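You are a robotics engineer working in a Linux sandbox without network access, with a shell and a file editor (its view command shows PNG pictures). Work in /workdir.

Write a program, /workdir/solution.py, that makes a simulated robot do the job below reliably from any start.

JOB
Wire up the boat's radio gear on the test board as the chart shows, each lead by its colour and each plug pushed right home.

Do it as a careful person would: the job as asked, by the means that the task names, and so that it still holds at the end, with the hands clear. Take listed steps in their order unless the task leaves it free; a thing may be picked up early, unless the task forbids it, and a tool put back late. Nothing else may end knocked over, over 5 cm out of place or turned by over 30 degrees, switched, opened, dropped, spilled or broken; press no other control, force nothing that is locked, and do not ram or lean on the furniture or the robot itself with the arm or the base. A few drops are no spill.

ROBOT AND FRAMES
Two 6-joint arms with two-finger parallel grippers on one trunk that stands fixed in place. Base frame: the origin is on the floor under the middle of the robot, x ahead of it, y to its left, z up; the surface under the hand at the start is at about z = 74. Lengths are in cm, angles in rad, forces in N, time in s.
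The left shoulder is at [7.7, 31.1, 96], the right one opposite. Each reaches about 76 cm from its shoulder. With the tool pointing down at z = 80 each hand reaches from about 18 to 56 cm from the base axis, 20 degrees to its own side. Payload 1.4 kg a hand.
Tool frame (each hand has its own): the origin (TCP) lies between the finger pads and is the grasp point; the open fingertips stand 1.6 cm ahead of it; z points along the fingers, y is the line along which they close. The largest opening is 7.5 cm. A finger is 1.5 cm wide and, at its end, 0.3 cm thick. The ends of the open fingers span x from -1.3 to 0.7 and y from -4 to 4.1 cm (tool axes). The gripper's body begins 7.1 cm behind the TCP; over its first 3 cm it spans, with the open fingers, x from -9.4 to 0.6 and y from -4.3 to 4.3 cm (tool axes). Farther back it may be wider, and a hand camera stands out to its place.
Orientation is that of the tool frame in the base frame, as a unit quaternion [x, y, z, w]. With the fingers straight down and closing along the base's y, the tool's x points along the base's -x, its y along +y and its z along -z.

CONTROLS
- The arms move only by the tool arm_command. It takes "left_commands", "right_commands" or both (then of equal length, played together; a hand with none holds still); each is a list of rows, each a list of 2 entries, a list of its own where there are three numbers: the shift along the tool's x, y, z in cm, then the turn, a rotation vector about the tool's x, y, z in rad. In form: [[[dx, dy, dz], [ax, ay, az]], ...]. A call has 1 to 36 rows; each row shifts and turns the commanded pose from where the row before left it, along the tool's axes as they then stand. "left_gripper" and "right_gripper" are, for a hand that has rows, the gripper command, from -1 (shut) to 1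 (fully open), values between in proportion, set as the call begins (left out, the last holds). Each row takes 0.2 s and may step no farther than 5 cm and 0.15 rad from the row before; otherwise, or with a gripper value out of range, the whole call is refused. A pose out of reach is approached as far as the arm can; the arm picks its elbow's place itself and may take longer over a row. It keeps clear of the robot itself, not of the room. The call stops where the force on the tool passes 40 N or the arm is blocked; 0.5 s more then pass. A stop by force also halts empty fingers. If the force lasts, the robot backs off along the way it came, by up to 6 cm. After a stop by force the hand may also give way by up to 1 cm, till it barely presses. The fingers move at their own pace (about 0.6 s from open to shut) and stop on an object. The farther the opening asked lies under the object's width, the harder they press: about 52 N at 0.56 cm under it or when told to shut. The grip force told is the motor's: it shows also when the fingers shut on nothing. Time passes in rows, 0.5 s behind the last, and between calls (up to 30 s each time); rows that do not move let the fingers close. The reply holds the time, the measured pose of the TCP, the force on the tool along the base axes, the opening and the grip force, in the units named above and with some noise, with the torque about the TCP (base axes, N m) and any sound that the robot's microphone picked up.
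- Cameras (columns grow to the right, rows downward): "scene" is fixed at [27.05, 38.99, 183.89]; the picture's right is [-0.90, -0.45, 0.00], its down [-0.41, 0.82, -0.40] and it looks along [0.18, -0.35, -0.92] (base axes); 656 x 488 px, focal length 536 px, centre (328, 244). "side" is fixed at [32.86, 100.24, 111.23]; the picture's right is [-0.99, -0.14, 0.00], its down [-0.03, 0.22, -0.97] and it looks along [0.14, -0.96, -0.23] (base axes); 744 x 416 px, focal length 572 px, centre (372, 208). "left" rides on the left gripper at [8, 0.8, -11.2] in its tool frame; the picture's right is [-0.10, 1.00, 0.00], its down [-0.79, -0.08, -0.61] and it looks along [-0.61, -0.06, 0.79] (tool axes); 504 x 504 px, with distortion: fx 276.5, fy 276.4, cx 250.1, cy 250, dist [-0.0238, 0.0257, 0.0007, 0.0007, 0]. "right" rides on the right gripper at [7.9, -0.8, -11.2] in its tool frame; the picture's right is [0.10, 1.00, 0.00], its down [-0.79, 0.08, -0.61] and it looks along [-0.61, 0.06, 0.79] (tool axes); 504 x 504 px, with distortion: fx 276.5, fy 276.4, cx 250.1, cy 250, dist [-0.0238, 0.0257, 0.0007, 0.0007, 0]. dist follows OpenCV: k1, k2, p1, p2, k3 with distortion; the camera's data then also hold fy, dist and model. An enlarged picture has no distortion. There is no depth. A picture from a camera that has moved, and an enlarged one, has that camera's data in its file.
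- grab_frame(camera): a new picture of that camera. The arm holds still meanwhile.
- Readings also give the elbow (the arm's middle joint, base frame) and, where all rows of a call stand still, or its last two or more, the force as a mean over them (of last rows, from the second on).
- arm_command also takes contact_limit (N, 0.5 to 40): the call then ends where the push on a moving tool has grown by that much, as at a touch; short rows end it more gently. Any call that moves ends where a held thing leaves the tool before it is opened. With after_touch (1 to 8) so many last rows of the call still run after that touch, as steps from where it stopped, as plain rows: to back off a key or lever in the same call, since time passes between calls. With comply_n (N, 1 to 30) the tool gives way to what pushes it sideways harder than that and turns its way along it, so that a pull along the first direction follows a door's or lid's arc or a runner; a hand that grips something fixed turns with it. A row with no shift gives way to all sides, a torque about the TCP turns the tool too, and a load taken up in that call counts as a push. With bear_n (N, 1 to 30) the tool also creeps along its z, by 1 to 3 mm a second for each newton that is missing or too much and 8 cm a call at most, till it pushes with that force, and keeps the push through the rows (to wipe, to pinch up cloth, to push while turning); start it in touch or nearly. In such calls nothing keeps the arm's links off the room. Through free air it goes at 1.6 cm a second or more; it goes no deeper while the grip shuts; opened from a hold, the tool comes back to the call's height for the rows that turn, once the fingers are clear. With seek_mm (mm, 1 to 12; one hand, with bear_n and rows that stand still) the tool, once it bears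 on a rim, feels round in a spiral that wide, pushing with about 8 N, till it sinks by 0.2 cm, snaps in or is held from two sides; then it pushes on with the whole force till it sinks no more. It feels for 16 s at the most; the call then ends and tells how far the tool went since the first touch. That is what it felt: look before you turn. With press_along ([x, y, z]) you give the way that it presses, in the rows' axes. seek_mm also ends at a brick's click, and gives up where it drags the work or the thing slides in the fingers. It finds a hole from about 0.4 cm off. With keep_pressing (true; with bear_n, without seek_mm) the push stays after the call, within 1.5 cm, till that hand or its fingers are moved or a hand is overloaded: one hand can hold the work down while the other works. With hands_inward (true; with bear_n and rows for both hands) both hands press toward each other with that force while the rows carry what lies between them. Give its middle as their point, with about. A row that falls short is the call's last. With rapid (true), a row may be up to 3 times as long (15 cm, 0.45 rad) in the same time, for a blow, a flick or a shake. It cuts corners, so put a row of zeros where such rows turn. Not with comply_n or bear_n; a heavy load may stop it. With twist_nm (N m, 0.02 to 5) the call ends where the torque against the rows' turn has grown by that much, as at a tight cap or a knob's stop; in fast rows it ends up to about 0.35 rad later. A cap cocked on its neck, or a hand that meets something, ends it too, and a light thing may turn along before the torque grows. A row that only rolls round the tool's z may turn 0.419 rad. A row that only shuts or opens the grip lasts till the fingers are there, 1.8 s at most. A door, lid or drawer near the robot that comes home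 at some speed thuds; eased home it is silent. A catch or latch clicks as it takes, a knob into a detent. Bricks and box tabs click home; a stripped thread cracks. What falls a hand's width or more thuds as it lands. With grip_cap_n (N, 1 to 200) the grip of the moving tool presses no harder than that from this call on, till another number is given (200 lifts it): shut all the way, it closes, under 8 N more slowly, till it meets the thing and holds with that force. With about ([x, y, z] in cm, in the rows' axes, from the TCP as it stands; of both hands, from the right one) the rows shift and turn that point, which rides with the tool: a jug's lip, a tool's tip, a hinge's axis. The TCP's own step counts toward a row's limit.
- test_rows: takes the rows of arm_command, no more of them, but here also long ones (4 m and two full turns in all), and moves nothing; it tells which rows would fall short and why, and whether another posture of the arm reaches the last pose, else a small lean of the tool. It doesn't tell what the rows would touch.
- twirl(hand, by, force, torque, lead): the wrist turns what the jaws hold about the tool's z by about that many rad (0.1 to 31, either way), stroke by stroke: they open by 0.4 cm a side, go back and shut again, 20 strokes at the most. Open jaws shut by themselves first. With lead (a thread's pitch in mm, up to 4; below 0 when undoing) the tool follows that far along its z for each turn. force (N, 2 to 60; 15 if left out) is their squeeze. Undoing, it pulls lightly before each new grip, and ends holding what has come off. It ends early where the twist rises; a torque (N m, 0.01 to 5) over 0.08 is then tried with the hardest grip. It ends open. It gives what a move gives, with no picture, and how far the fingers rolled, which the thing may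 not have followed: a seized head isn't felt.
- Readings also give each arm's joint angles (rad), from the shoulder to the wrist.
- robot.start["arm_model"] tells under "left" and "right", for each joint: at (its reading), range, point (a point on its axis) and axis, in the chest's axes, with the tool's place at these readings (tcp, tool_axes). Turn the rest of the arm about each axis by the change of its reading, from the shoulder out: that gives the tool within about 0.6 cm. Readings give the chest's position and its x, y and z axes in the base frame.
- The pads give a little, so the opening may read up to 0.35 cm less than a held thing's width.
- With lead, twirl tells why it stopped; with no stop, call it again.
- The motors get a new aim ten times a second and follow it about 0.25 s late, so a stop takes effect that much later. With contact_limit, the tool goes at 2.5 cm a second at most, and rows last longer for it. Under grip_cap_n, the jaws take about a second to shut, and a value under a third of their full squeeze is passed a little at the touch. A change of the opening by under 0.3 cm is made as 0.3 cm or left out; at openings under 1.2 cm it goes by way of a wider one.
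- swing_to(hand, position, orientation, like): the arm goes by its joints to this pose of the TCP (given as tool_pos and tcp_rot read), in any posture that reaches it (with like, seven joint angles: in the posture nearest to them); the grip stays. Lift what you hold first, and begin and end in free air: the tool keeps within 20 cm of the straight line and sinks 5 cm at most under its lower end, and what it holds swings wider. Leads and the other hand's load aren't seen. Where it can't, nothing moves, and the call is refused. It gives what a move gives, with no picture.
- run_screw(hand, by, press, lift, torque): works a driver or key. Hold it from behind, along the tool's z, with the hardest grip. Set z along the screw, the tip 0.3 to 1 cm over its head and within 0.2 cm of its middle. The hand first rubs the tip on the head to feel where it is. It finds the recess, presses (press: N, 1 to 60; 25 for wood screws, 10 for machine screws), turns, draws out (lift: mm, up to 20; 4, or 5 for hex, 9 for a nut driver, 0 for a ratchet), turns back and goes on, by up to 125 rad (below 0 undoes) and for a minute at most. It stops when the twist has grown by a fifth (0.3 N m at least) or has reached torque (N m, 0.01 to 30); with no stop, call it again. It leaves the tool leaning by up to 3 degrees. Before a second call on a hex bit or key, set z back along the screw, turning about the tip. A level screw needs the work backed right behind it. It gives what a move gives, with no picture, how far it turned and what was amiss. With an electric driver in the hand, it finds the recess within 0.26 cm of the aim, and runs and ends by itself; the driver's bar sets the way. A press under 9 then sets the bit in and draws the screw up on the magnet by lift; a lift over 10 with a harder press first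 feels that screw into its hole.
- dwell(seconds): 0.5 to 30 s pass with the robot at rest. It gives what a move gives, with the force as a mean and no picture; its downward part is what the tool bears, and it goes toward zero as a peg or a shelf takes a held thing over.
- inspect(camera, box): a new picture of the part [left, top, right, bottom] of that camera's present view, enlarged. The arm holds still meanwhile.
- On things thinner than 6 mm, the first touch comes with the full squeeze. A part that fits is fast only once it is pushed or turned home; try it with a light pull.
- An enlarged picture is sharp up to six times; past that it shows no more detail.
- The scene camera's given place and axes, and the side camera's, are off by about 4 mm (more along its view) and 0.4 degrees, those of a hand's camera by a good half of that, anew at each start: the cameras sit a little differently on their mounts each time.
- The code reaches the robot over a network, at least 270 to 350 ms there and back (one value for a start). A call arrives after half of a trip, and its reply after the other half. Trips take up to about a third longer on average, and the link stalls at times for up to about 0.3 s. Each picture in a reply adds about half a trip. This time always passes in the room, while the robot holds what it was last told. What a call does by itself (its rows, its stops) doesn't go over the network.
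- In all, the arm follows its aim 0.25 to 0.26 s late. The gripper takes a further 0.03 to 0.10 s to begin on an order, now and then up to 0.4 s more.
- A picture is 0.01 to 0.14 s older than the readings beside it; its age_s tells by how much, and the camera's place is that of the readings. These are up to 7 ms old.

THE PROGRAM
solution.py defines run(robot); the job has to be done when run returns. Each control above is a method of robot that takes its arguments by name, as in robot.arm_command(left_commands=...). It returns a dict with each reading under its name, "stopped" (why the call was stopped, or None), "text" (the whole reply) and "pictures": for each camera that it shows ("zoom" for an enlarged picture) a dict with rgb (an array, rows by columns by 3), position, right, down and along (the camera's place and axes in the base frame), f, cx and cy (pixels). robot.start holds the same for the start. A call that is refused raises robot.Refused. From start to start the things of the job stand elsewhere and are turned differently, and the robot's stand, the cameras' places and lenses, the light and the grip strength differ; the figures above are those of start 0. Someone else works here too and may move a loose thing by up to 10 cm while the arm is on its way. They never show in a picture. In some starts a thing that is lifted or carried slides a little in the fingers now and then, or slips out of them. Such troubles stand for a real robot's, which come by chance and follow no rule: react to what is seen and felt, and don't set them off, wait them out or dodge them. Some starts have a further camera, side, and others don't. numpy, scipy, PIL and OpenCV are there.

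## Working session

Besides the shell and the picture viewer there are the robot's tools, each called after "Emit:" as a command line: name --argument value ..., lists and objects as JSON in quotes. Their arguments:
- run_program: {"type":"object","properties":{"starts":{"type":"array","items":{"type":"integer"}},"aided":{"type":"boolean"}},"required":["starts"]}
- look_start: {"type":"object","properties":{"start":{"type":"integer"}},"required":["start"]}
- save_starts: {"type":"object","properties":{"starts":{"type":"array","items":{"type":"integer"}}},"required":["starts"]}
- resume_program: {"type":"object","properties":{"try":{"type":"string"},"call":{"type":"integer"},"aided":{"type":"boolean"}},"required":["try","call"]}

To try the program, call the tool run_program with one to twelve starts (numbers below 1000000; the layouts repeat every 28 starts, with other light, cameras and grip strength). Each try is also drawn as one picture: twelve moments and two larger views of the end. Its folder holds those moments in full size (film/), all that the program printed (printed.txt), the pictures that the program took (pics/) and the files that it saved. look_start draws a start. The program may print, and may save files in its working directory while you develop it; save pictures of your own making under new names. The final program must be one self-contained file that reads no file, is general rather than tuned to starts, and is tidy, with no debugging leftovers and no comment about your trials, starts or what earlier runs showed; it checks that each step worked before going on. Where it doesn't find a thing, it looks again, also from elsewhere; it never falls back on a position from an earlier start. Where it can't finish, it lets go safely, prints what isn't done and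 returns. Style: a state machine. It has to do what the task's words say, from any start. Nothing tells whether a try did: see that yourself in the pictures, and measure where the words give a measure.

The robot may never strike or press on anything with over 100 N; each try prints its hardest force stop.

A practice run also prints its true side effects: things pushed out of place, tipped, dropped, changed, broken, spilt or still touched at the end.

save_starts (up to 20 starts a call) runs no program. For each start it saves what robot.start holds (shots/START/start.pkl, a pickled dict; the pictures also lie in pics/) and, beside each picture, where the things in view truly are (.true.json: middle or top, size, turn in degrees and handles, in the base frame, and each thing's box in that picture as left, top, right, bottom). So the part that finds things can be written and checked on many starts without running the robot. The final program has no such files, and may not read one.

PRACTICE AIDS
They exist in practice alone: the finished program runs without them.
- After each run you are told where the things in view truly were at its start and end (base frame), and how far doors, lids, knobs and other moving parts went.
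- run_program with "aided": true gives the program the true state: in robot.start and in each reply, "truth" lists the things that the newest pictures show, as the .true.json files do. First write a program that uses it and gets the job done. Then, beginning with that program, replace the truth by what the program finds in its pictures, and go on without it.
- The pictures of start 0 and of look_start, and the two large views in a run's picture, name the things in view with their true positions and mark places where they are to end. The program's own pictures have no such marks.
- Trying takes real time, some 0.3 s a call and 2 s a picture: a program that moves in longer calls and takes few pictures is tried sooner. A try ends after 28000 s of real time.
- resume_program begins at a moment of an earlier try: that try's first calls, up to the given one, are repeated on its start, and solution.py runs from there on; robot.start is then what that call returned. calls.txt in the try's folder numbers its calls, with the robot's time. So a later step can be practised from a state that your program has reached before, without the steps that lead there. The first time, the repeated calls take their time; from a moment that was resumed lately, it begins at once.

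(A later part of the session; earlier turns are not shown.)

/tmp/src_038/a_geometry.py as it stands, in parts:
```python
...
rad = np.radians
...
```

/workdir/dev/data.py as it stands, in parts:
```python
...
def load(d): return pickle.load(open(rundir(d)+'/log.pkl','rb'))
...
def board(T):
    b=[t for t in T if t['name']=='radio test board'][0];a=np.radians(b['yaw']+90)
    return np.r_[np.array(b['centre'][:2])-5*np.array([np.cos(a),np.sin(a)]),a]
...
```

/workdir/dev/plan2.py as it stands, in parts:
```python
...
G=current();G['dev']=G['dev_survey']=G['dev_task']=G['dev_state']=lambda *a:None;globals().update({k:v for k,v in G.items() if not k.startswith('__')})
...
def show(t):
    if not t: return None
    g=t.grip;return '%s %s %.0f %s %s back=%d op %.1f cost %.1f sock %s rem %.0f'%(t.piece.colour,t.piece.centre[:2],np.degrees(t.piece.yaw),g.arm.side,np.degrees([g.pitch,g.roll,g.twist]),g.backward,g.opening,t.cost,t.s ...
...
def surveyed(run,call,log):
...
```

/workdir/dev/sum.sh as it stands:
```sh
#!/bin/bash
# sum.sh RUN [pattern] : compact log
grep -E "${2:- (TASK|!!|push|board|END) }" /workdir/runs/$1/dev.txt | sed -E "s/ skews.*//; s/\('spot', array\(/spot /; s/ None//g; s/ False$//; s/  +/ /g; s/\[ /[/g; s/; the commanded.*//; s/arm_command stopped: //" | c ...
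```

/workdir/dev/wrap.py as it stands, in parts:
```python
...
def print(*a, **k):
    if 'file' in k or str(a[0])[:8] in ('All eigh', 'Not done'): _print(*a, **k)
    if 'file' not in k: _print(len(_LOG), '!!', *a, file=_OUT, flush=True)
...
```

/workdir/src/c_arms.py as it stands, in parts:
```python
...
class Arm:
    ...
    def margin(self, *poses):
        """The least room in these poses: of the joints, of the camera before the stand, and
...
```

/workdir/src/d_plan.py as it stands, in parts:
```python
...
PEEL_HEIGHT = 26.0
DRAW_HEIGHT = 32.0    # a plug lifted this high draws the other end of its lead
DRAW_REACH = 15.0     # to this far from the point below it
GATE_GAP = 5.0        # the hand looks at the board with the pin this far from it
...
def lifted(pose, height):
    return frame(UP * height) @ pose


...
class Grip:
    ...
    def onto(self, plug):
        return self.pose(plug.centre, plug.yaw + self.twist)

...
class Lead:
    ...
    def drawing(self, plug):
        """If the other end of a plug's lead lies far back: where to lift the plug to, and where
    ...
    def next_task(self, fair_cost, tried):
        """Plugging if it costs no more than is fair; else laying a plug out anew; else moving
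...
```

```bash
cd /workdir; cat src/a_geometry.py | sed -n 1,110p; python dev/layouts.py | head -70; cat dev/plan3.py; cat dev/plan2.py
```

```text
"""Wires the radio gear on the test board: finds the board and the leads with the hand
cameras, takes each plug, and pushes it home while the other hand holds the board down."""
from dataclasses import dataclass, replace
from itertools import product

import cv2
import numpy as np
from scipy import ndimage
from scipy.optimize import least_squares
from scipy.spatial.transform import Rotation

# ---------------------------------------------------------------------------- the things
# Board frame: origin on the table under the middle of the socket face, x into the board,
# y to the left, z up. Lengths are in cm, angles in rad, forces in N.
TABLE_HEIGHT = 74.0
BOARD_BOXES = np.array([              # least and greatest corner
    [0, -26.5, 0.3, 10.0, 26.5, 2.1],     # wooden base
    [0, 20.85, 2.1, 7.5, 25.7, 7.05],     # servo
    [0, 9.7, 2.1, 6.6, 19.4, 6.6],        # receiver
    [0, -6.6, 2.1, 7.5, 8.1, 7.0],        # controller
    [0, -18.05, 2.1, 7.0, -8.1, 6.8],     # battery
    [0, -25.75, 2.1, 7.5, -19.8, 6.5]])   # motor
BOARD_FITTINGS = np.array([
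    [5.0, 21.0, 7.0, 7.5, 25.5, 8.3],     # servo horn
    [4.7, 10.5, 6.6, 6.3, 13.5, 12.5],    # aerial
    [4.0, -3.0, 7.0, 7.5, 4.5, 8.2],      # cooling fins
    [3.2, -24.2, 6.5, 10.0, -21.4, 9.4]])  # motor can
SOCKET_HEIGHT = 3.7
RING_RADIUS = 0.611
CHART = {                             # each lead's two sockets, by their y
    'blue': (12.0, 5.8),                  # receiver THROTTLE, controller SIGNAL
    'yellow': (0.8, -22.65),              # controller MOTOR, motor INPUT
    'green': (23.2, 17.0),                # servo INPUT, receiver RUDDER
    'red': (-4.2, -13.05)}                # controller BATTERY, battery OUTPUT
PIN_LENGTH = {'yellow': 1.0, 'blue': 1.4, 'green': 1.4, 'red': 1.0}
CORD_LENGTH = {'yellow': 37.0, 'blue': 32.0, 'green': 32.0, 'red': 32.0}
BODY_LENGTH, BODY_RADIUS, RELIEF_LENGTH, CORD_RADIUS = 2.7, 0.6, 0.9, 0.19

# Colours as (log brightness, log red/green, log blue/green), relative to the table's.
LEAD_SHADES = {'yellow': (0.25, -1.1), 'blue': (-0.5, 0.8), 'green': (-0.7, -0.45),
               'red': (1.25, -0.03)}
BOARD_SHADES = np.array([             # each box's sides, each box's top, then the table
    [-0.92, 0.23, -0.37], [-1.3, 0.02, -0.02], [-1.0, 0, 0], [-1.1, 0.6, -0.05],
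    [-1.14, -0.16, 0.33], [-1.27, -0.13, -0.15],
    [-0.6, 0.19, -0.29], [-0.6, 0, 0.03], [-0.27, -0.04, 0.07], [-0.66, 0.85, -0.09],
    [-0.54, -0.49, 0.59], [-0.8, -0.28, -0.25], [-0.25, 0, 0]])
SHADE_WEIGHTS = np.array([0.35, 1, 1])

# ---------------------------------------------------------------------------- the robot
SIDES = {'left': 1, 'right': -1}
JOINT_MIN = np.array([-2.583, -1.536, 0.035, -1.536, 0.035, -2.059])
JOINT_MAX = np.array([3.019, 2.059, 3.054, 1.536, 3.107, 2.059])
JOINT_STIFFNESS = np.array([8000, 8000, 8000, 1000, 1000, 1000.0])      # N cm / rad
UPPER_ARM, FOREARM, FOREARM_BEND = 26.4, 25.224, np.arctan2(6, 24.5)
FULL_OPENING = 7.5
FINGER_HEEL = np.array([0.7, 0, 1.6])     # lowest corner of the fingers when they lean forward
FINGER_SECTIONS = [(1.6, -0.8, 0.3), (-1, -2.7, 0.95), (-3, -4.2, 1.8),      # z, front x,
                   (-5.3, -6.8, 2.6), (-7, -9.4, 2.6)]                       # thickness
STAND_CORNER = np.array([14.0, 85.5])      # x and z of the front top edge of the robot's stand
HAND_EXTREMES = np.array([[8, 0, -11.2, 2.5], [-4.4, 0, -16.6, 5], [-9.4, 4.3, -8, 0.5],
                          [-9.4, -4.3, -8, 0.5]])     # camera, wrist, body: centre and radius
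SKEW_PIVOT = np.array([0, 0, -5.0])       # the readings' angular error turns about here

EX, EY, UP = np.eye(3)
rad = np.radians


# ---------------------------------------------------------------------------- geometry
def unit(v):
    return v / np.maximum(np.linalg.norm(v, axis=-1, keepdims=True), 1e-9)


def wrap(angle):
    return (angle + np.pi) % (2 * np.pi) - np.pi


def direction(yaw, rise=0.0):
    return np.array([np.cos(yaw) * np.cos(rise), np.sin(yaw) * np.cos(rise), np.sin(rise)])


def frame(origin=(0, 0, 0), axes=np.eye(3)):
    pose = np.eye(4)
    pose[:3, :3], pose[:3, 3] = axes, origin
    return pose


def turned(rotation_vector):
    return frame(axes=cv2.Rodrigues(np.asarray(rotation_vector, float))[0])


def inverse(pose):
    return frame(-pose[:3, 3] @ pose[:3, :3], pose[:3, :3].T)


def apply(pose, points):
    return np.asarray(points, float) @ pose[:3, :3].T + pose[:3, 3]


def rotation_of(pose):
    return Rotation.from_matrix(pose[:3, :3]).as_rotvec()


def on_table(x, y, yaw):
    return frame([x, y, TABLE_HEIGHT]) @ turned(UP * yaw)


def hand_pose(point, yaw, pitch, roll=0.0, tool_point=(0, 0, 0)):
    """The fingers point down, lean forward by pitch and sideways by roll, head along yaw,
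    and have tool_point at point."""
    return (frame(point) @ turned(UP * yaw) @ turned(EX * roll) @ turned(EY * (np.pi - pitch))
 0 o=[50.9 -3. ] yaw=  7 b:(-3.3,21,82)(-8.2,-15,-98) y:(-9.0,24,77)(-17.9,-16,-103) g:(-10.3,30,168)(25.4,22,-13) r:(-16.9,-27,161)(17.4,-38,-19)  scrap[-7.  45.2]
1 no board
 2 o=[ 48.1 -15.9] yaw=  2 b:(-21.2,14,115)(-10.8,-19,-99) y:(-11.8,21,107)(-18.8,-16,-55) g:(-6.4,33,171)(29.8,28,-9) r:(-13.1,-38,-172)(22.6,-33,8)  scrap[-13.1  42.4]
3 no board
 4 o=[ 47.4 -10.3] yaw=  1 b:(-9.2,19,87)(-11.1,-17,-93) y:(-15.3,15,88)(-16.9,-26,-92) g:(-11.4,30,178)(25.2,29,-2) r:(-12.0,-25,177)(24.0,-27,-3)  scrap[-13.2  41.5]
 5 o=[50.4 -4.6] yaw= -3 b:(-14.7,13,93)(-13.0,-24,-87) y:(-6.6,24,90)(-6.7,-17,-90) g:(-18.7,27,-176)(17.9,30,4) r:(-9.9,-30,-171)(25.7,-24,9)  scrap[-19.   39.7]
 6 o=[ 52.2 -15. ] yaw=  9 b:(-7.0,13,81)(-12.7,-24,-99) y:(-6.6,22,73)(-18.7,-17,-107) g:(-5.6,29,176)(30.8,27,-4) r:(-22.7,-33,-178)  scrap[-7.1 42.6]
7 no board
 8 o=[47. -6.] yaw=-10 b:(-20.9,16,102)(-5.7,-17,-69) y:(-19.4,23,109)(-11.2,-17,-72) g:(-14.0,24,-167)(21.6,32,13) r:(-6.2,-33,-168)(29.2,-26,12)  scrap[-20.6  39.1]
9 no board
10 o=[48.6 -5.7] yaw= -7 b:(-13.2,9,103)(-5.1,-27,-77) y:(-18.4,13,93)(-16.6,-28,-87) g:(-22.8,30,-180)(13.8,30,0) r:(-15.0,-36,-172)(20.7,-31,8)  scrap[-20.1  39.5] launc[-8.4 55.1]
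11 o=[45.8 -5.9] yaw= -3 b:(-9.0,25,96)(-5.2,-12,-84) y:(-17.6,16,90)(-17.2,-25,-90) g:(-18.1,31,-178)(18.5,32,2) r:(-13.3,-35,-168)(22.1,-28,12)  scrap[-14.5  41.2]
12 o=[45.5 -7.4] yaw= -8 b:(-10.1,19,97)(-5.9,-17,-83) y:(-15.8,21,96)(-11.8,-20,-84) g:(-13.3,30,178)(23.3,29,-2) r:(-8.5,-32,-180)(27.6,-32,0)  scrap[-18.   41.3]
13 no board
14 no board
15 o=[48.5  2.4] yaw= -6 b:(-14.0,12,106)(-3.9,-23,-74) y:(-20.4,15,93)(-18.0,-26,-87) g:(-21.8,33,-177)(14.8,35,3) r:(-12.1,-32,179)(24.0,-33,-1)  scrap[-19.5  41.8]
16 o=[48.5 -1.1] yaw= -6 b:(-7.8,19,93)(-5.7,-18,-87) y:(-11.6,17,89)(-12.3,-24,-91) g:(-10.5,26,-173)(25.8,30,7) r:(-8.0,-31,-167)(27.0,-22,14)  scrap[-14.4  40.8]
17 o=[46.9 -3.7] yaw= -4 b:(-5.6,13,88)(-6.6,-23,-92) y:(-14.7,13,90)(-14.5,-29,-90) g:(-14.9,29,175)(21.6,26,-5) r:(-5.9,-30,172)(29.9,-35,-8)  scrap[-16.1  38.6]
18 o=[48.5 -1.3] yaw= -2 b:(-11.9,17,96)(-8.3,-20,-84) y:(-11.4,24,101)(-3.3,-16,-79) g:(-20.2,27,-172)(16.1,33,8) r:(-15.4,-36,-173)(20.4,-31,7)  scrap[-16.5  41.8]
19 o=[49.4 -4.1] yaw=  0 b:(-6.2,21,89)(-6.7,-16,-91) y:(-14.5,16,87)(-16.7,-25,-93) g:(-6.6,32,179) r:(-6.1,-31,177)  scrap[-10.9  40.1]
20 o=[ 49.9 -14.8] yaw=  7 b:(-3.5,25,83)(-8.0,-11,-97) y:(-13.0,21,95)(-9.7,-20,-85) g:(-10.7,29,178)(25.8,28,-2) r:(-10.9,-35,-177)(25.2,-33,3)  scrap[-6.4 41.9]
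21 o=[45.2 -7.1] yaw= -7 b:(-11.3,21,101)(-4.4,-15,-79) y:(-17.7,18,95)(-14.1,-23,-85) g:(-19.5,31,-174)(16.9,35,6) r:(-5.8,-29,-167)(29.4,-21,13)  scrap[-16.9  41.3]
22 no board
23 o=[ 47.9 -15. ] yaw=  4 b:(-3.8,16,84)(-7.9,-20,-96) y:(-8.8,16,82)(-14.8,-25,-98) g:(-9.4,32,174)(27.0,28,-6) r:(-15.2,-30,-178)(21.0,-29,2)  scrap[-6.5 41.6]
24 no board
25 o=[49.4  0.8] yaw= -1 b:(-14.4,6,103)(-6.2,-30,-77) y:(-14.9,26,90)(-14.9,-15,-90) g:(-6.6,24,-179)(30.0,25,1) r:(-15.7,-33,173)(20.2,-38,-7)  scrap[-16.6  39.9]
26 o=[ 46.  -11.5] yaw= -1 b:(-4.4,16,89)(-5.2,-21,-91) y:(-12.8,23,83)(-17.7,-18,-97) g:(-4.1,35,174) r:(-16.0,-31,173)(19.9,-36,-7)  scrap[-13.2  42.3]
27 o=[48.8 -5. ] yaw= -6 b:(-14.5,10,109)(-3.9,-26,-73) y:(-12.5,20,88)(-13.6,-21,-92) g:(-19.7,25,-171)(16.4,30,9) r:(-14.7,-30,-178)(21.5,-28,2)  scrap[-19.5  39.2]
"""python dev/plan3.py COLOUR[,COLOUR] RUN[:call]... : next task of given leads"""
import sys;sys.path.insert(0,'/workdir/dev')
from plan2 import *
from plan2 import G
for a in sys.argv[2:]:
    run,c=(a.split(':')+[0])[:2];job=surveyed(run,int(c),load(run))
    for col in sys.argv[1].split(','):
        t=G['Lead'](job.survey,job.rig,col).next_task(4,[]);print(a,show(t))
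        if t and t.spot: print('    margins',np.array([t.grip.arm.margin(p) for p in G['route'](t.grip,t.piece,t.spot,t.summits)]))
"""python dev/plan2.py RUN [call...] : look_over + choose with the CURRENT code on the recorded pictures of RUN"""
import sys,time,types,glob,re,pickle,os;sys.path.insert(0,'/workdir/dev')
from replay import *
from data import *
G=current();G['dev']=G['dev_survey']=G['dev_task']=G['dev_state']=lambda *a:None;globals().update({k:v for k,v in G.items() if not k.startswith('__')})
class U(pickle.Unpickler):
    def persistent_load(s,n): return G[n]
def show(t):
    if not t: return None
    g=t.grip;return '%s %s %.0f %s %s back=%d op %.1f cost %.1f sock %s rem %.0f'%(t.piece.colour,t.piece.centre[:2],np.degrees(t.piece.yaw),g.arm.side,np.degrees([g.pitch,g.roll,g.twist]),g.backward,g.opening,t.cost,t.socket,t.piece.remainder)+(' spot %s %.0f summit %s'%(t.spot.centre[:2],np.degrees(t.spot.yaw),np.round(t.summits).tolist()) if t.spot else '')
P=lambda p:tuple(int(a) for a in (539-(p[1]-MAP_ORIGIN[1])/CELL,279-(p[0]-MAP_ORIGIN[0])/CELL))
def surveyed(run,call,log):
    job,st=U(open(f'{rundir(run)}/state{call}.pkl','rb')).load();n=[call]
    class R:
        Refused=KeyError
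        def __getattr__(s,name):
            def f(**k):
                n[0]+=1;assert log[n[0]][0]==name,(n[0],name,log[n[0]][0]);return log[n[0]][2]
            return f
    job.rig.walls=[];job.rig.wall=-np.inf;job.tried=[];job.rig.robot=R();job.look_over();return job
if __name__=='__main__':
    run=sys.argv[1];log=load(run);calls=[int(c) for c in sys.argv[2:]] or sorted(int(re.findall(r'(\d+).pkl',f)[0]) for f in glob.glob(rundir(run)+'/state*.pkl'))
    ims=[]
    for c in calls:
        try: job=surveyed(run,c,log)
        except (AssertionError,Setback) as e: print(c,'skip',e);continue
        t0=time.time();job.choose();t=job.task;print(c,show(t),'%.1fs'%(time.time()-t0),'wall %.1f'%job.rig.wall)
        im=draw_survey(job.survey)
        if t: cv2.circle(im,P(t.piece.centre),4,(255,255,255),-1)
        if t and t.spot: cv2.arrowedLine(im,P(t.spot.tail),P(t.spot.centre+2.5*direction(t.spot.yaw)),(255,255,255),2,tipLength=.3)
        for q in (t.summits if t else ()): cv2.circle(im,P(q),5,(255,0,255),-1)
        im=np.ascontiguousarray(im[40:260,20:520]);cv2.putText(im,str(c),(3,14),0,.5,(255,255,0));ims.append(im)
    k=min(3,len(ims))
    while len(ims)%k: ims.append(ims[0]*0)
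    from PIL import Image
    Image.fromarray(np.vstack([np.hstack(ims[i:i+k]) for i in range(0,len(ims),k)])).save('/workdir/v/t.png')
```

```bash
cd /workdir; cat src/c_arms.py; grep -n "class Survey" -A175 src/b_vision.py
```

```text
# ---------------------------------------------------------------------------- the arms
class Setback(Exception):
    """A step did not work; the job lets go, looks again and goes on."""


class Stop(Setback):
    """The robot ended a move because it met too much force."""


class Arm:
    """One arm. Poses are in the board's frame and corrected for the error of the readings."""

    def __init__(self, rig, side):
        self.rig, self.side = rig, side
        self.skew = np.eye(4)                 # from the hand as read to the hand as it is
        self.aim = self.joints
        self.opening = FULL_OPENING
        self.white = None
        self.camera_shifts = [np.zeros(3)]    # estimates of the camera's place on its mount
        self.camera_mount = inverse(self.reading) @ self.camera_of(rig.reply['pictures'][side])
        self.lens = rig.reply['pictures'][side]

    @staticmethod
    def camera_of(picture):
        return frame(picture['position'],
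                     np.stack([picture['right'], picture['down'], picture['along']], 1))

    @property
    def joints(self):
        return np.delete(np.array(self.rig.reply[self.side + '_joint angles'], float), 2)

    @property
    def reading(self):
        return frame(self.rig.reply[self.side + '_tool_pos'],
                     Rotation.from_quat(self.rig.reply[self.side + '_tcp_rot']).as_matrix())

    @property
    def pose(self):
        return inverse(self.rig.board) @ self.reading @ self.skew

    @property
    def width(self):
        return self.rig.reply[self.side + '_grip_width']

    @property
    def support(self):
        """The upward force on the hand."""
        return self.rig.reply[self.side + '_contact_force'][2]

    @property
    def trailing(self):
        """How far the hand is from its aim."""
        return np.linalg.norm((tool_pose(self.side, self.aim) - self.reading)[:3, 3])

    def solve(self, pose):
        return joints_for(self.side, self.rig.board @ pose @ inverse(self.skew))

    def room_before_stand(self, reading):
        """How much nearer the robot lets the camera come to its own stand."""
        x, y, z = (reading @ self.camera_mount)[:3, 3]
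        beyond = np.array([x - max(0, 2.5 - abs(y) / 5), z]) - STAND_CORNER
        return np.linalg.norm(beyond.clip(0)) - 5.4

    def margin(self, *poses):
        """The least room in these poses: of the joints, of the camera before the stand, and
        of the hand beside the wall."""
        margins = []
        for pose in poses:
            stand = self.room_before_stand(self.rig.board @ pose @ inverse(self.skew))
            sides = apply(self.rig.board @ pose, HAND_EXTREMES[:, :3])[:, 1] - HAND_EXTREMES[:, 3]
            margins += [joint_margin(self.solve(pose)), (stand + 0.7) / 10,
                        (sides.min() - self.rig.wall + 0.5) / 10]
        return min(margins)

    def lag_at(self, pose):
        """What to add to the aim to make up for falling short of this pose."""
        return np.clip(self.solve(pose) - joints_for(self.side, self.reading), -0.1, 0.1)

    def push(self, pose, tool_point, force):
        return deflection(self.side, self.solve(pose), tool_point, self.rig.board[:3, :3] @ force)

    def swing(self, pose):
        """Goes by the joints through free air."""
        joints = np.clip(self.solve(pose), JOINT_MIN + 0.03, JOINT_MAX - 0.03)
        goal = tool_pose(self.side, joints)
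        self.rig.call('swing_to', hand=self.side, position=goal[:3, 3].tolist(),
                      orientation=Rotation.from_matrix(goal[:3, :3]).as_quat().tolist(),
                      like=np.insert(joints, 2, 0).tolist())
        self.aim = joints

    def track(self, poses, step=3.0, lag=0.0):
        """Aims, row by row, along straight lines from the present aim through the poses;
        step is the rows' length, for all lines or for each."""
        last = inverse(self.rig.board) @ tool_pose(self.side, self.aim - lag) @ self.skew
        aims = []
        for pose, length in zip(poses, np.broadcast_to(step, len(poses))):
            move = inverse(last) @ pose
            count = int(max(np.linalg.norm(move[:3, 3]), np.linalg.norm(rotation_of(move)) * 25)
                        / length) + 1
            aims += [np.clip(self.solve(between(last, pose, (row + 1) / count)) + lag,
                             JOINT_MIN + 0.01, JOINT_MAX - 0.01) for row in range(count)]
            last = pose
        return aims

    def move(self, *poses, step=3.0, lag=0.0, rest=2):
        aims = self.track(poses, step, lag)
        self.rig.play({self: aims + aims[-1:] * rest})

    def tow(self, poses, most_lag, least_lag=0.0):
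        """Moves in short legs, as long as the hand trails its aim by an amount between these."""
        aims = self.track(poses, 2.2)
        for first in range(0, len(aims), 3):
            if self.trailing < least_lag:
                return
            self.rig.play({self: aims[first:first + 3]})
            dev('tow', self.trailing, self.pose[:3, 3].round(0), self.rig.reply[self.side + '_contact_force'])  # dev
            if self.trailing > most_lag:
                self.aim = self.joints
                raise Setback('the lead is caught')

    def set_opening(self, opening):
        self.opening = opening
        self.rig.play({self: [self.aim] * 4})

    def look(self, points=None, radius=None):
        """A picture from the hand's camera: all of it, or what lies round these points."""
        if points is None:
            picture = self.rig.call('grab_frame', camera=self.side)['pictures'][self.side]
        else:
            local = apply(inverse(self.pose @ self.camera_mount), points)
            scales = self.lens['f'] / local[:, 2:].clip(1)
            low, high = ((local[:, :2] - radius) * scales).min(0), ((local[:, :2] + radius) * scales).max(0)
            half, size = min(max(high - low) / 2, 240), np.array(self.lens['rgb'].shape[1::-1])
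            middle = np.clip([self.lens['cx'], self.lens['cy']] + (low + high) / 2, half, size - half)
            box = np.r_[middle - half, middle + half].round().astype(int).tolist()
            picture = self.rig.call('inspect', camera=self.side, box=box)['pictures']['zoom']
        if self.white is None:
            self.white = table_shade(picture['rgb'])
        mount = inverse(self.reading) @ self.camera_of(picture)
        view = View(picture, mount, self.pose, self.width, self.white)
        shift = camera_shift(view) if points is not None and self.width > 2 else None
        dev('camera shift', shift) if self.width > 2 else 0  # dev
        if shift is not None and np.linalg.norm(shift) < 0.55:
            self.camera_shifts.append(shift)
        view.mount = frame(np.median(self.camera_shifts, 0)) @ mount
        return view

    def believe(self, pose):
        """Takes the hand to be at this pose."""
        self.skew = inverse(self.reading) @ self.rig.board @ pose


class Rig:
    """The robot: its newest readings, both arms, and where the board stands before it."""

    def __init__(self, robot):
        self.robot, self.reply = robot, robot.start
        self.heard = ''
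        self.board = on_table(50, -5, 0)      # a first guess, to aim the cameras by
        self.walls = []                       # each look's estimate of the right-hand wall's y
        self.wall = -np.inf
        self.arms = [Arm(self, side) for side in SIDES]

    def other(self, arm):
        return self.arms[arm is self.arms[0]]

    def call(self, control, **arguments):
        try:
            reply = getattr(self.robot, control)(**arguments)
        except self.robot.Refused as refusal:
            raise Setback(f'{control} was refused: {refusal}') from refusal
        self.heard += str(reply.get('heard') or '')
        if 'left_tool_pos' in reply:
            self.reply = reply
        if reply.get('stopped'):
            for arm in self.arms:
                arm.aim = arm.joints
            raise Stop(f'{control} stopped: {reply["stopped"]}')
        return reply

    def play(self, tracks):
        """Plays equally long lists of joint aims, one for each moving arm."""
        rows = {arm: [] for arm in tracks}
        poses = {arm: [tool_pose(arm.side, aim) for aim in [arm.aim] + aims]
                 for arm, aims in tracks.items()}
        for index in range(len(next(iter(tracks.values())))):
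            pairs = {arm: path[index:index + 2] for arm, path in poses.items()}
            moves = [inverse(start) @ end for start, end in pairs.values()]
            count = int(max(max(np.linalg.norm(move[:3, 3]) / 4.8,
                                np.linalg.norm(rotation_of(move)) / 0.145) for move in moves)) + 1
            for (arm, pair), part in product(pairs.items(), range(count)):
                move = inverse(between(*pair, part / count)) @ between(*pair, (part + 1) / count)
                rows[arm].append([move[:3, 3].tolist(), rotation_of(move).tolist()])
        for arm, aims in tracks.items():
            arm.aim = aims[-1]
        for first in range(0, len(next(iter(rows.values()))), 36):
            arguments = {}
            for arm in tracks:
                arguments[arm.side + '_commands'] = rows[arm][first:first + 36]
                arguments[arm.side + '_gripper'] = 2 * arm.opening / FULL_OPENING - 1
            self.call('arm_command', **arguments)


348:class Survey:
349-    """What lies on the table, in the board's frame, from views fitted to the board."""
350-
351-    def __init__(self, views, seated, board, wall):
352-        self.views = views
353-        self.from_wall = apply(board, map_points(0))[..., 1] - wall
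354-        self.seated = {socket: colour for socket, colour in seated.items()
355-                       if self.shows_seated(colour, socket)}
356-        points = map_points(0.3)
357-        sharpness = np.zeros(points.shape[:2])
358-        shades = np.zeros(points.shape, np.float32)
359-        self.cords = {colour: np.zeros(points.shape[:2], bool) for colour in CHART}
360-        for view in views:
361-            pixels = view.project(points)
362-            shown = sample(view.unhidden(), pixels, cv2.BORDER_CONSTANT) > 0.99
363-            shown &= cast(view.eye, points - view.eye)[1] > 1
364-            better = shown & (view.scale_at(points) > sharpness)
365-            sharpness[better] = view.scale_at(points)[better]
366-            shades[better] = sample(view.shades, pixels)[better]
367-            for colour, cord in self.cords.items():
368-                cord[better] = (sample(view.lead_mask(colour), pixels) > 0.3)[better]
369-        self.seen = sharpness > 0
370-        self.chart_obstacles(cv2.GaussianBlur(shades, (0, 0), 1))
371-        for cord in self.cords.values():
372-            cord &= self.room > 0
373-        self.clutter = {colour: distance_to(np.any([self.cords[other] for other in CHART
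374-                                                    if other != colour], 0))
375-                        for colour in CHART}      # the distance from the other leads
376-        self.loops = {colour: distance_to(np.any([self.cords[other] & (other != colour)
377-                                                  for other in {colour, *self.seated.values()}], 0))
378-                      for colour in CHART}        # and from those of them that hang in sockets
379-        self.plugs = [plug for colour in CHART for plug in self.loose_plugs(colour)]
380-        self.overhead = distance_to(self.raised_parts())
381-
382-    def shows_seated(self, colour, socket):
383-        """False if the views that have this socket in them show no plug in it."""
384-        body = seated_plug(colour, socket).centre + np.outer(np.linspace(-1.3, 0.7, 9), EX)
385-        shown = []
386-        for view in self.views:
387-            pixels = view.project(body + np.outer([-0.4, 0, 0.4], EY)[:, None])
388-            if sample(view.unhidden(), pixels, cv2.BORDER_CONSTANT).min() > 0.99:
389-                shown.append(sample(view.lead_mask(colour), pixels).mean(1).max())
390-        dev('seated?', colour, socket, np.array(shown))  # dev
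391-        return max(shown, default=1) > 0.3
392-
393-    def chart_obstacles(self, shades):
394-        """Finds the free table, and the distance from low things, tall things and walls."""
395-        plain = ((np.linalg.norm(shades[..., 1:], axis=-1) < 0.14) & (shades[..., 0] > -0.7)
396-                 & (self.from_wall > 0))
397-        bulky = without_thin_parts(self.seen & ~plain, 1.5)
398-        parts, _ = ndimage.label(bulky)
399-        bulky &= (np.bincount(parts.ravel()) * CELL ** 2 > 25)[parts]
400-        parts, _ = ndimage.label(without_thin_parts(self.seen & ~bulky & (self.from_wall > 0), 1.2))
401-        table = parts == np.bincount(parts[parts > 0], minlength=2).argmax()
402-        self.room = -distance_to(table)
403-        columns = np.flatnonzero(table.any(0))
404-        x, y = MAP_POINTS[table.argmax(0)[columns], columns].T
405-        self.edge = best_fit(lambda line: robust(np.polyval(line, y) - x), [0, np.median(x)])
406-        bulky &= (self.inland(MAP_POINTS) > 1) & (self.from_wall > 0)
407-        low = ndimage.binary_fill_holes(without_thin_parts(
408-            bulky & (shades[..., 1] > 0.3) & (shades[..., 2] > -0.3 * shades[..., 1]), 0.6))
409-        tall = without_thin_parts(bulky & (distance_to(low) > 1), 1)
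410-        self.obstacles = [(3.0, distance_to(low) - 0.3), (10.5, distance_to(tall) - 2.0),
411-                          (50.0, self.from_wall)]
412-
413-    def inland(self, points):
414-        """How far points lie from the table's front edge."""
415-        return points[..., 0] - np.polyval(self.edge, points[..., 1])
416-
417-    def loose_plugs(self, colour):
418-        """The plugs of a lead that lie on the table, each from the view that shows it best."""
419-        places = map_points(BODY_RADIUS)[(self.room > -0.8) & (self.obstacles[0][1] > 0)
420-                                         & (MAP_POINTS[..., 0] < 10)]
421-        found = []
422-        for view in self.views:
423-            taken = [view.project(np.array([-2, y, SOCKET_HEIGHT])) for y in self.seated]
424-            for plug in find_plugs(view, colour, places):
425-                scale, pixel = view.scale_at(plug.centre), view.project(plug.centre)
426-                if (cast(view.eye, plug.centre - view.eye)[1] > 1
427-                        and all(np.linalg.norm(pixel - other) > 1.8 * scale for other in taken)):
428-                    found.append((plug.score + 0.2 * np.log(scale), plug))
429-        plugs = []
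430-        for _, plug in sorted(found, key=lambda entry: -entry[0]):
431-            if all(np.linalg.norm(plug.centre - other.centre) > 2.8 for other in plugs):
432-                plugs.append(plug)
433-        return plugs[:sum(y not in self.seated for y in CHART[colour])]
434-
435-    def raised_parts(self):
436-        """The cells over which a seated plug stands, or its cord before it reaches the table."""
437-        region = np.zeros(self.room.shape, bool)
438-        for socket, colour in self.seated.items():
439-            plug = seated_plug(colour, socket)
440-            points = np.vstack([plug.centre + np.outer(np.arange(-4, 2), EX),
441-                                self.trace_cord(plug, 10)])
442-            region[cells_of(points)] = True
443-        return region
444-
445-    def trace_cord(self, plug, length):
446-        """Points a cm apart along a plug's cord, as far as it can be followed."""
447-        masks = [cv2.dilate(view.lead_mask(plug.colour) * view.unhidden(), np.ones((3, 3)))
448-                 for view in self.views]
449-        turns = np.linspace(-0.45, 0.45, 9)
450-        paths, yaws, gains = plug.tail[None, None], np.array([plug.yaw + np.pi]), np.zeros((1, 1))
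451-        for step in range(1, int(length)):
452-            parents = np.repeat(np.arange(len(paths)), len(turns))
453-            bends = np.tile(turns, len(paths))
454-            yaws = yaws[parents] + bends
455-            points = paths[parents, -1] + np.stack([np.cos(yaws), np.sin(yaws), 0 * yaws], 1)
456-            points[:, 2] = np.interp(step, (2, 12), (plug.centre[2], CORD_RADIUS))
457-            shown = np.max([sample(mask, view.project(points[None]), cv2.BORDER_CONSTANT)[0]
458-                            for mask, view in zip(masks, self.views)], 0)
459-            shown *= (look_up(self.room, points) > -0.3) | (step < 6)
460-            retraced = (np.linalg.norm(paths[parents, :-3] - points[:, None], axis=2) < 0.8).any(1)
461-            totals = gains[parents, -1] + shown * ~retraced - 0.35 - 0.8 * bends ** 2
462-            order = np.argsort(-totals)
463-            cells = np.round(np.c_[points[order, :2] / 0.3, yaws[order] / 0.2])
464-            kept = order[np.sort(np.unique(cells, axis=0, return_index=True)[1])[:300]]
465-            paths = np.concatenate([paths[parents[kept]], points[kept, None]], 1)
466-            gains, yaws = np.c_[gains[parents[kept]], totals[kept]], yaws[kept]
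467-        best, end = np.unravel_index(gains.argmax(), gains.shape)
468-        return paths[best, :end + 1]
469-
470-    def clearance(self, centres, radii):
471-        """The least room between these spheres and anything that stands on the table."""
472-        boxes = np.vstack([BOARD_BOXES, BOARD_FITTINGS]
473-                          + [[-4, y - 0.6, 0, 0, y + 0.6, 4.3] for y in self.seated])
474-        beyond = np.maximum(boxes[:, :3] - centres[:, None], centres[:, None] - boxes[:, 3:])
475-        room = (np.linalg.norm(beyond.clip(0), axis=-1) + beyond.max(-1).clip(None, 0)).min(1)
476-        for height, distance in self.obstacles:
477-            room = np.minimum(room, np.maximum(look_up(distance, centres), centres[:, 2] - height))
478-        return (room - radii).min()
479-
480-
481-# ---------------------------------------------------------------------------- close-ups
482-def find_edges(view, values, pixels, normals, reach):
483-    """Where `values` falls along the normals, within `reach` pixels, and whether it does."""
484-    steps = np.arange(-reach - 4, reach + 4.1, 0.5)
485-    lines = pixels[:, None] + steps[:, None] * normals[:, None]
486-    offsets, falls = locate_steps(sample(values, lines), 6)
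487-    near = np.round(offsets[:, None] + len(steps) // 2 + np.arange(-5, 6)).astype(int)
488-    slopes = np.linalg.norm(np.gradient(sample(view.rgb, lines), axis=1), axis=2)
489-    slopes = np.take_along_axis(slopes, near, 1)
490-    weights = np.clip(slopes - 0.5 * slopes.max(1, keepdims=True), 1e-9, None)
491-    edges = pixels + ((weights * steps[near]).sum(1) / weights.sum(1))[:, None] * normals
492-    inside = ((edges > 3) & (edges < np.array(values.shape[::-1]) - 4)).all(1)
493-    return edges, inside & (falls > 0.15)
494-
495-
496-def plug_frame(state):
497-    """From the body's centre, yaw and rise; x runs toward the pin."""
498-    return frame(state[:3]) @ turned(UP * state[3]) @ turned(-EY * state[4])
499-
500-
501-def plug_outline(view, state):
502-    """Points of a plug's outline as the view sees it, their pixels and outward normals."""
503-    pose = plug_frame(state)
504-    eye = apply(inverse(pose), view.eye)
505-    away, facing = np.hypot(*eye[1:]), np.arctan2(eye[2], eye[1])
506-
507-    def around(x, radius, angle):
508-        x, radius, angle = np.broadcast_arrays(x, radius, facing + angle)
509-        return np.stack([x, radius * np.cos(angle), radius * np.sin(angle)], -1)
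510-
511-    curves, half = [], BODY_LENGTH / 2
512-    for x, radius in ((np.linspace(half - 0.1, 0.15 - half, 14), np.full(14, BODY_RADIUS)),
513-                      (np.linspace(-half - 0.15, -half - 0.8, 4), np.linspace(0.397, 0.295, 4))):
514-        taper = (radius[-1] - radius[0]) / (x[-1] - x[0])
515-        limb = np.arccos(np.clip((radius[0] + taper * (eye[0] - x[0])) / away, -1, 1))
516-        curves += [(around(x, radius, angle), around(x, radius + 0.02, angle))
517-                   for angle in (limb, -limb)]
518-    limb = np.arccos(min(1, BODY_RADIUS / away))
519-    for x, radius in ((half, BODY_RADIUS), (0.05 - half, BODY_RADIUS - 0.015)):
520-        arc = (limb, 2 * np.pi - limb) if (eye[0] - x) * x > 0 else (-limb, limb)
521-        angles = np.linspace(*arc, 22)[1:-1]
522-        curves.append((around(x, radius, angles), around(x * 1.02, radius, angles)))
523-    outline = []
```

```bash
cd /workdir; python dev/seq.py '039*' | cut -c1-900; echo; python dev/seq.py '038*' | cut -c1-700; cat dev/seq.py
```

```text
039-32  yL bPS.* gD gD gP* bP* yP* yP* rD rP* rP* gC! gC! gC! gC! gC! gC! gC gP.* OK
039-45  yL bP* gD gP! gr gP! gr gP.* gC gC gP! gr gP...S..! gr bP! br bP* yP* yP* rD rP* rP* gP! gr gP* OK
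039-47  yL bP* gD yL bP* yP* yP* rD rP* rP* FAIL
039-50  yL bP* gD gD gP! gr gP..* bL bP* yP* yP* rD rP* rC! rC! rC rP* FAIL
039-52  yL bP* bP..* gD gP* gP..S.S.S.! gr gP* yP* yC yC! yC! yC rD rPS* rP* yP* OK
039-54  yL bP* gD gL bL bP* yP* yP* rD rP! rr rP* rP* FAIL
039-72  yL bP! br bP* gD gP* gL gP..* bP* yP.* yP* rD rP* rC! rC! rC! rC! rC! rC! rC! rC! rP* OK
039-77  yL bPS..S.S.S.S* gD gP.* gC gC! gC gP...* bP.* yPS* yP* rC rCS! rP! rr rL! rL FAIL

038-0  yL bP.* bP.* yL yP* yC yC! yC yP* gD gP* rD gP* rP* rP* OK
038-17  yL bP* bP* yP* yP* gD gDS gD gP* gCS gP! gr gP* rD rP* rC! rC rP* OK
038-18  yL bP! br bP* bP!S! bP* yP.....! yr yP.* yP* gD gP.* gP* rD rP* rP* OK
038-19  yL bP* bP* yP* yP* gD gD gP* gPS! gPS! gL gC rD gP* rD rC rD FAIL
038-20  yL bP.* bL bP.* yP* yP* gD gP* gP* rD rP* rC rC rP.* OK
038-22  yL bP.....! br bP* bP* yP* yP* gD gP! gP! gD rD rP.* rP* gP.......! gr gP! gr gP! gr gP! gr gP! gP! gP! FAIL
038-24  yL bP* bP.* yP* yC yP! yr yP* gD gD gP* rD rP* rC rP* gC gC gC FAIL
038-26  yL bPS.* bL bP! br bP.....S..........S.! br bP* yP* yP* gD gP* gC gP* rD rP* rP.* OK
038-27  yL bP* bP..* yP* yP* gD gP* gP* rD rP.* rP! rP! rL rP* OK
038-44  yL bP* bP* yP* yP.* gD gD gD gP! gr! gr! grS! rD rPS* rPS! rP* gD gP* gC gL gL gC! gC FAIL
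038-49  yL bP.* bP* yP* yP* gD gP* gC gP.* rD rD rPS.S.S.S.S.! rr rP* rP* OK
038-81  yL bP* bP* yP* yP* gDS! gD gP* gP* rD rP! rr rP* rP* OK
"""python dev/seq.py 'GLOB'... : one line per try: tasks as colour+kind (P plug, L lay, D draw, C cord pinch, r recover-lay), ! setback, * seated"""
import sys,re,glob
for d in sorted(sum([glob.glob('/workdir/runs/'+p) for p in sys.argv[1:]],[])):
    out=''
    for l in open(d+'/dev.txt'):
        w=l.split()
        if len(w)<2: continue
        if w[1]=='TASK':
            k='P' if 'socket None' not in l else 'r' if 'cost 0 ' in l else 'C' if not l.strip().endswith('None') else 'D' if '[[' in l else 'L'
            out+=' '+w[2][0]+k
        if w[1]=='push': out+='*' if 'snap' in l else '.'
        if w[1]=='!!': out+=(' OK' if 'All eight' in l else ' FAIL' if 'Not done' in l else '!')
        if w[1]=='STOPPED': out+='S'
    print(d[d.rfind('/')+1:].replace('_start','-'),out)
```

```bash
cd /workdir; ls runs | tail -50 | tr '\n' ' '; sed -i 's/^DRAW_HEIGHT = 32.0/DRAW_HEIGHT = 29.5/; s/^DRAW_REACH = 15.0/DRAW_REACH = 17.0/' src/d_plan.py; ./build.sh; cat > /tmp/q1.py <<'E'
import sys;sys.path.insert(0,'/workdir/dev')
from plan2 import *
from plan2 import G
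run,c='039_start77',389
job=surveyed(run,c,load(run))
L=G['Lead'](job.survey,job.rig,'red')
print(job.rig.board[:2,3],job.rig.wall,[(p.colour,p.centre,np.degrees(p.yaw)) for p in job.survey.plugs])
for p in L.plugs:
    print(L.drawing(p))
    for arm in job.rig.arms:
        gs=G['grips_for'](job.survey,p,arm,True,(20,10,35),(0,7,-7,14,-14,21,-21));print(arm.side,len(gs),gs[:1] and gs[0].cost)
        print(G['in_the_way'](job.survey,p,3.2))
        for pitch in (10,20,35):
            g=G['Grip'](arm,rad(pitch),backward=True);pose=g.onto(p);print(pitch,arm.margin(pose),arm.margin(lifted(pose,9.5)),G['room_for_hand'](job.survey,pose,3.2))
print(show(L.next_task(4,[])))
E
python /tmp/q1.py; python dev/maps.py 039_start77 7 8 9 10 11 12
```

```text
033_start10 033_start11 033_start12 033_start13 033_start15 033_start16 033_start7 033_start9 034_start16 034_start21 034_start25 034_start4 035_start16 035_start17 035_start21 035_start25 036_start16 036_start25 037_start16 037_start21 037_start25 037_start53 038_start0 038_start17 038_start18 038_start19 038_start20 038_start22 038_start24 038_start26 038_start27 038_start44 038_start49 038_start81 039_start32 039_start45 039_start47 039_start50 039_start52 039_start54 039_start72 039_start77 040_start0 040_start45 040_start47 040_start54 041_start45 041_start47 041_start50 041_start54 Traceback (most recent call last):
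  File "/tmp/q1.py", line 5, in <module>
    job=surveyed(run,c,load(run))
  File "/workdir/dev/plan2.py", line 13, in surveyed
    job,st=U(open(f'{rundir(run)}/state{call}.pkl','rb')).load();n=[call]
             ~~~~^^^^^^^^^^^^^^^^^^^^^^^^^^^^^^^^^^^^^^^
FileNotFoundError: [Errno 2] No such file or directory: '/workdir/runs/039_start77/state389.pkl'
```

```bash
cd /workdir; ls runs/039_start77/ | tr '\n' ' '; dev/sum.sh 039_start77 ' (TASK|!!|END|STOPPED) ' | cut -c1-170 | tail -22; cat dev/maps.py; cat dev/wrap.py
```

```text
calls.txt dev.txt film film.png log.pkl map00.png map01.png map02.png map03.png map04.png map05.png map06.png map07.png map08.png map09.png map10.png map11.png map12.png map13.png map14.png map15.png map16.png map17.png map18.png map19.png map20.png map21.png map22.png map23.png pics printed.txt solution.py state0.pkl state112.pkl state145.pkl state182.pkl state204.pkl state220.pkl state24.pkl state242.pkl state280.pkl state317.pkl state350.pkl state384.pkl state409.pkl state426.pkl state457.pkl state469.pkl state493.pkl state498.pkl state503.pkl state508.pkl state513.pkl state518.pkl state523.pkl state528.pkl 150 TASK green [-12. 7.8] -132.00 left [35. 0. 12.] False 3.20 cost 2.25 socket 17.00 ()
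187 TASK green [-16.22 30.26] 80.00 left [15. 0. 0.] False 3.20 cost 9.25 socket spot [-7.11, 22.26]), 84) () 13.25
209 TASK green [-12.1 29.19] 85.00 left [15. 0. 0.] False 3.20 cost 9.61 socket spot [-8.09, 26.24]), 84) () 8.25
218 !! take: the fingers have not got it alone (opening 0.0 cm)
225 TASK green [-11.72 33.12] 65.00 left [15. 0. 0.] False 3.20 cost 11.55 socket spot [-7.76, 28.02]), 84) () 4.25
247 TASK green [-7.2 32.8] 48.00 left [42. 0. 0.] False 3.20 cost 0.33 socket 23.20 ()
285 TASK blue [-3.4 -17.4] -36.00 left [42. 0. 0.] False 3.20 cost 0.67 socket 12.00 ()
322 TASK yellow [-18.8 -0.4] 102.00 right [35. 0. 0.] False 3.20 cost 0.52 socket 0.80 ()
345 STOPPED arm_command stopped in row 11 (left hand): the arm was blocked (hand on something outside)
355 TASK yellow [-11.6 -33.8] -78.00 right [35. 0. 0.] False 3.20 cost 0.06 socket -22.65 ()
389 TASK red [-1.84 -28.52] -171.00 right [15. 0. 24.] True 3.20 cost 7.89 socket spot [-7.05, -28.37]), -72) () 4.25
414 TASK red [-2.58 -26.52] -148.00 right [15. 0. -12.] True 2.40 cost 10.55 socket spot [-7.05, -32.03]), 72) () 4.25
424 STOPPED arm_command stopped in row 7 (right hand): the force on the tool passed its limit at 43 N (the readings are from after the stop)
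424 !! take: stopped in row 7 (right hand): the force on the tool passed its limit at 43 N (the readings are from after the stop)
431 TASK red [-3.4 -30.2] -84.00 right [35. 7. 12.] False 3.20 cost 11.19 socket -4.20 ()
444 !! sight_board: the board is not where it was
445 TASK red [-7.58 -5.43] -2.00 right [35. 7. 0.] False 3.20 cost 0 socket spot [-7.4, -6.4]), 84) ()
462 TASK red [5. -33.6] -48.00 right [10. 0. -24.] True 3.20 cost 12.99 socket spot [-11.6, 4.8]), 144) ()
467 !! take: the hand cannot turn to the plug
474 TASK red [5.4 -33.8] -42.00 right [20. 0. 0.] False 3.20 cost 12.82 socket spot [-6., -33.]), -60) ()
537 !! Not done: red (2 not home)
537 END real 1236
import sys,glob,numpy as np
from PIL import Image,ImageDraw
sys.path.insert(0,'/workdir/dev');from data import rundir;d=rundir(sys.argv[1]);F=sorted(glob.glob(d+'/map*.png'))
if len(sys.argv)>2: F=[F[int(i)] for i in sys.argv[2:]]
I=[]
for f in F:
    im=Image.open(f).crop((20,40,520,250));ImageDraw.Draw(im).text((2,2),f[-6:-4],fill=(255,255,0));I.append(np.array(im))
c=min(3,len(I))
while len(I)%c: I.append(I[0]*0)
Image.fromarray(np.vstack([np.hstack(I[i:i+c]) for i in range(0,len(I),c)])).save('/workdir/v/m.png')


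# ======================= dev only =======================
import pickle as _pk, time as _tm, traceback as _tb
np.set_printoptions(precision=2, suppress=True, linewidth=220)
_LOG = []; _OUT = open('dev.txt', 'w'); _T0 = _tm.time(); _NS = [0]
class _P(_pk.Pickler):
    def persistent_id(s, o): return o.__name__ if isinstance(o, type) and globals().get(o.__name__) is o and o.__module__ == __name__ else None
    def reducer_override(s, o):
        if type(o).__module__ == __name__ and not isinstance(o, type): return object.__new__, (type(o),), o.__dict__
        return NotImplemented
class U(_pk.Unpickler):
    def persistent_load(s, n): return globals()[n]
def dev(*a):
    print(len(_LOG), *[('%.2f' % x if isinstance(x, (float, np.floating)) else x) for x in a], file=_OUT, flush=True)
def dev_state(job, state):
    dev('==', state.__name__, 'real %.0f' % (_tm.time() - _T0), 't', job.rig.reply.get('time_s'))
    if state.__name__ in ('look_over', 'choose', 'line_up'):
        r = job.rig.robot; job.rig.robot = None; sv = job.survey
        if state.__name__ == 'look_over' and sv: job.survey = True
        if state.__name__ == 'look_over' or DEV_FULL: _P(open('state%d.pkl' % len(_LOG), 'wb')).dump((job, state.__name__))
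        job.rig.robot = r; job.survey = sv
def dev_survey(job):
    from PIL import Image
    Image.fromarray(draw_survey(job.survey)).save('map%02d.png' % _NS[0]); _NS[0] += 1
    b = job.rig.board
    dev('board', b[:2, 3], np.degrees(rotation_of(b)[2]), 'skews', *[np.r_[a.skew[:3, 3], np.degrees(rotation_of(a.skew))] for a in job.rig.arms])
    dev('plugs', *['%s(%.1f,%.1f,%.0f|%.2f)' % (p.colour[0], *p.centre[:2], np.degrees(p.yaw), p.score) for p in job.survey.plugs], 'seated', list(job.seated))
def dev_task(t):
    g = t.grip
    dev('TASK', t.piece.colour, t.piece.centre[:2], np.degrees(t.piece.yaw).round(), g.arm.side, np.degrees([g.pitch, g.roll, g.twist]), g.backward, g.opening, 'cost', t.cost, 'socket', t.socket, t.spot and ('spot', t.spot.centre[:2], round(np.degrees(t.spot.yaw))), t.summits and np.round(t.summits).tolist(), t.piece.remainder or None)
def dev_peek(job):
    if not DEV_PEEK: return
    for c in ('scene', 'side'):
        if c in job.rig.robot.start['pictures']:
            r = job.rig.robot.grab_frame(camera=c)
            dev('peek', *['%s%s%.0f' % (t['name'][0], apply(inverse(job.rig.board), t['centre']), t['yaw'] + 90) for t in r.get('truth', []) if t['name'] == job.task.piece.colour + ' plug'])
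class _Robot:
    def __init__(s, r): s.r = r; s.start = r.start; s.Refused = r.Refused
    def __getattr__(s, n):
        def f(**k):
            try: r = getattr(s.r, n)(**k)
            except s.Refused as e: dev('REFUSED', n, e); raise
            _LOG.append((n, k, dict(r)))
            if r.get('stopped'): dev('STOPPED', n, r['stopped'])
            if r.get('heard'): dev('heard', r['heard'])
            return r
        return f
_print = print
def print(*a, **k):
    if 'file' in k or str(a[0])[:8] in ('All eigh', 'Not done'): _print(*a, **k)
    if 'file' not in k: _print(len(_LOG), '!!', *a, file=_OUT, flush=True)
MOST_ROUNDS = min(MOST_ROUNDS, 26)
def run(robot):
    r = _Robot(robot)
    try:
        if DEV_RESUME:
            job, st = U(open(DEV_RESUME, 'rb')).load(); job.rig.robot = r
            for k, v in vars(Job.__new__(Job)).items(): job.__dict__.setdefault(k, v)
            job.run(getattr(job, st))
        else: Job(r).run()
    except Exception: dev(_tb.format_exc()); _print(_tb.format_exc()[-600:])
    dev('END real %.0f' % (_tm.time() - _T0))
    _pk.dump([('start', {}, dict(robot.start))] + _LOG, open('log.pkl', 'wb'))
```

```bash
cd /workdir; sed -i "s/'039_start77',389/'039_start77',384/" /tmp/q1.py; python /tmp/q1.py; python dev/maps.py 039_start77 3 4 5 6 11 12
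```

```text
[45.56 -6.59] -51.788379884675564 [('red', array([ -6. , -29.4,   0.6]), np.float64(-168.0))]
((array([ -3.  , -29.82,  26.  ]), array([-21.  , -29.82,  29.5 ])), array([ -4.  , -29.82,   0.  ]))
left 0 []
0.0
10 -0.1 -0.1 2.2566502102652537
20 -0.1 -0.1 2.8878929361494046
35 -0.1 -0.1 3.765218563424047
right 167 0.0
0.0
10 0.692685501794045 0.8372486611397493 2.2566502102652537
20 0.5344146837014594 0.7564379785583548 2.8878929361494046
35 0.34414501954886356 0.45864260009359803 3.765218563424047
red [ -6.  -29.4] -168 right [20.  0.  0.] back=1 op 3.2 cost 5.6 sock None rem 0 spot [-6.  -6.4] 120 summit [[-3.0, -30.0, 26.0], [-21.0, -30.0, 30.0]]
```

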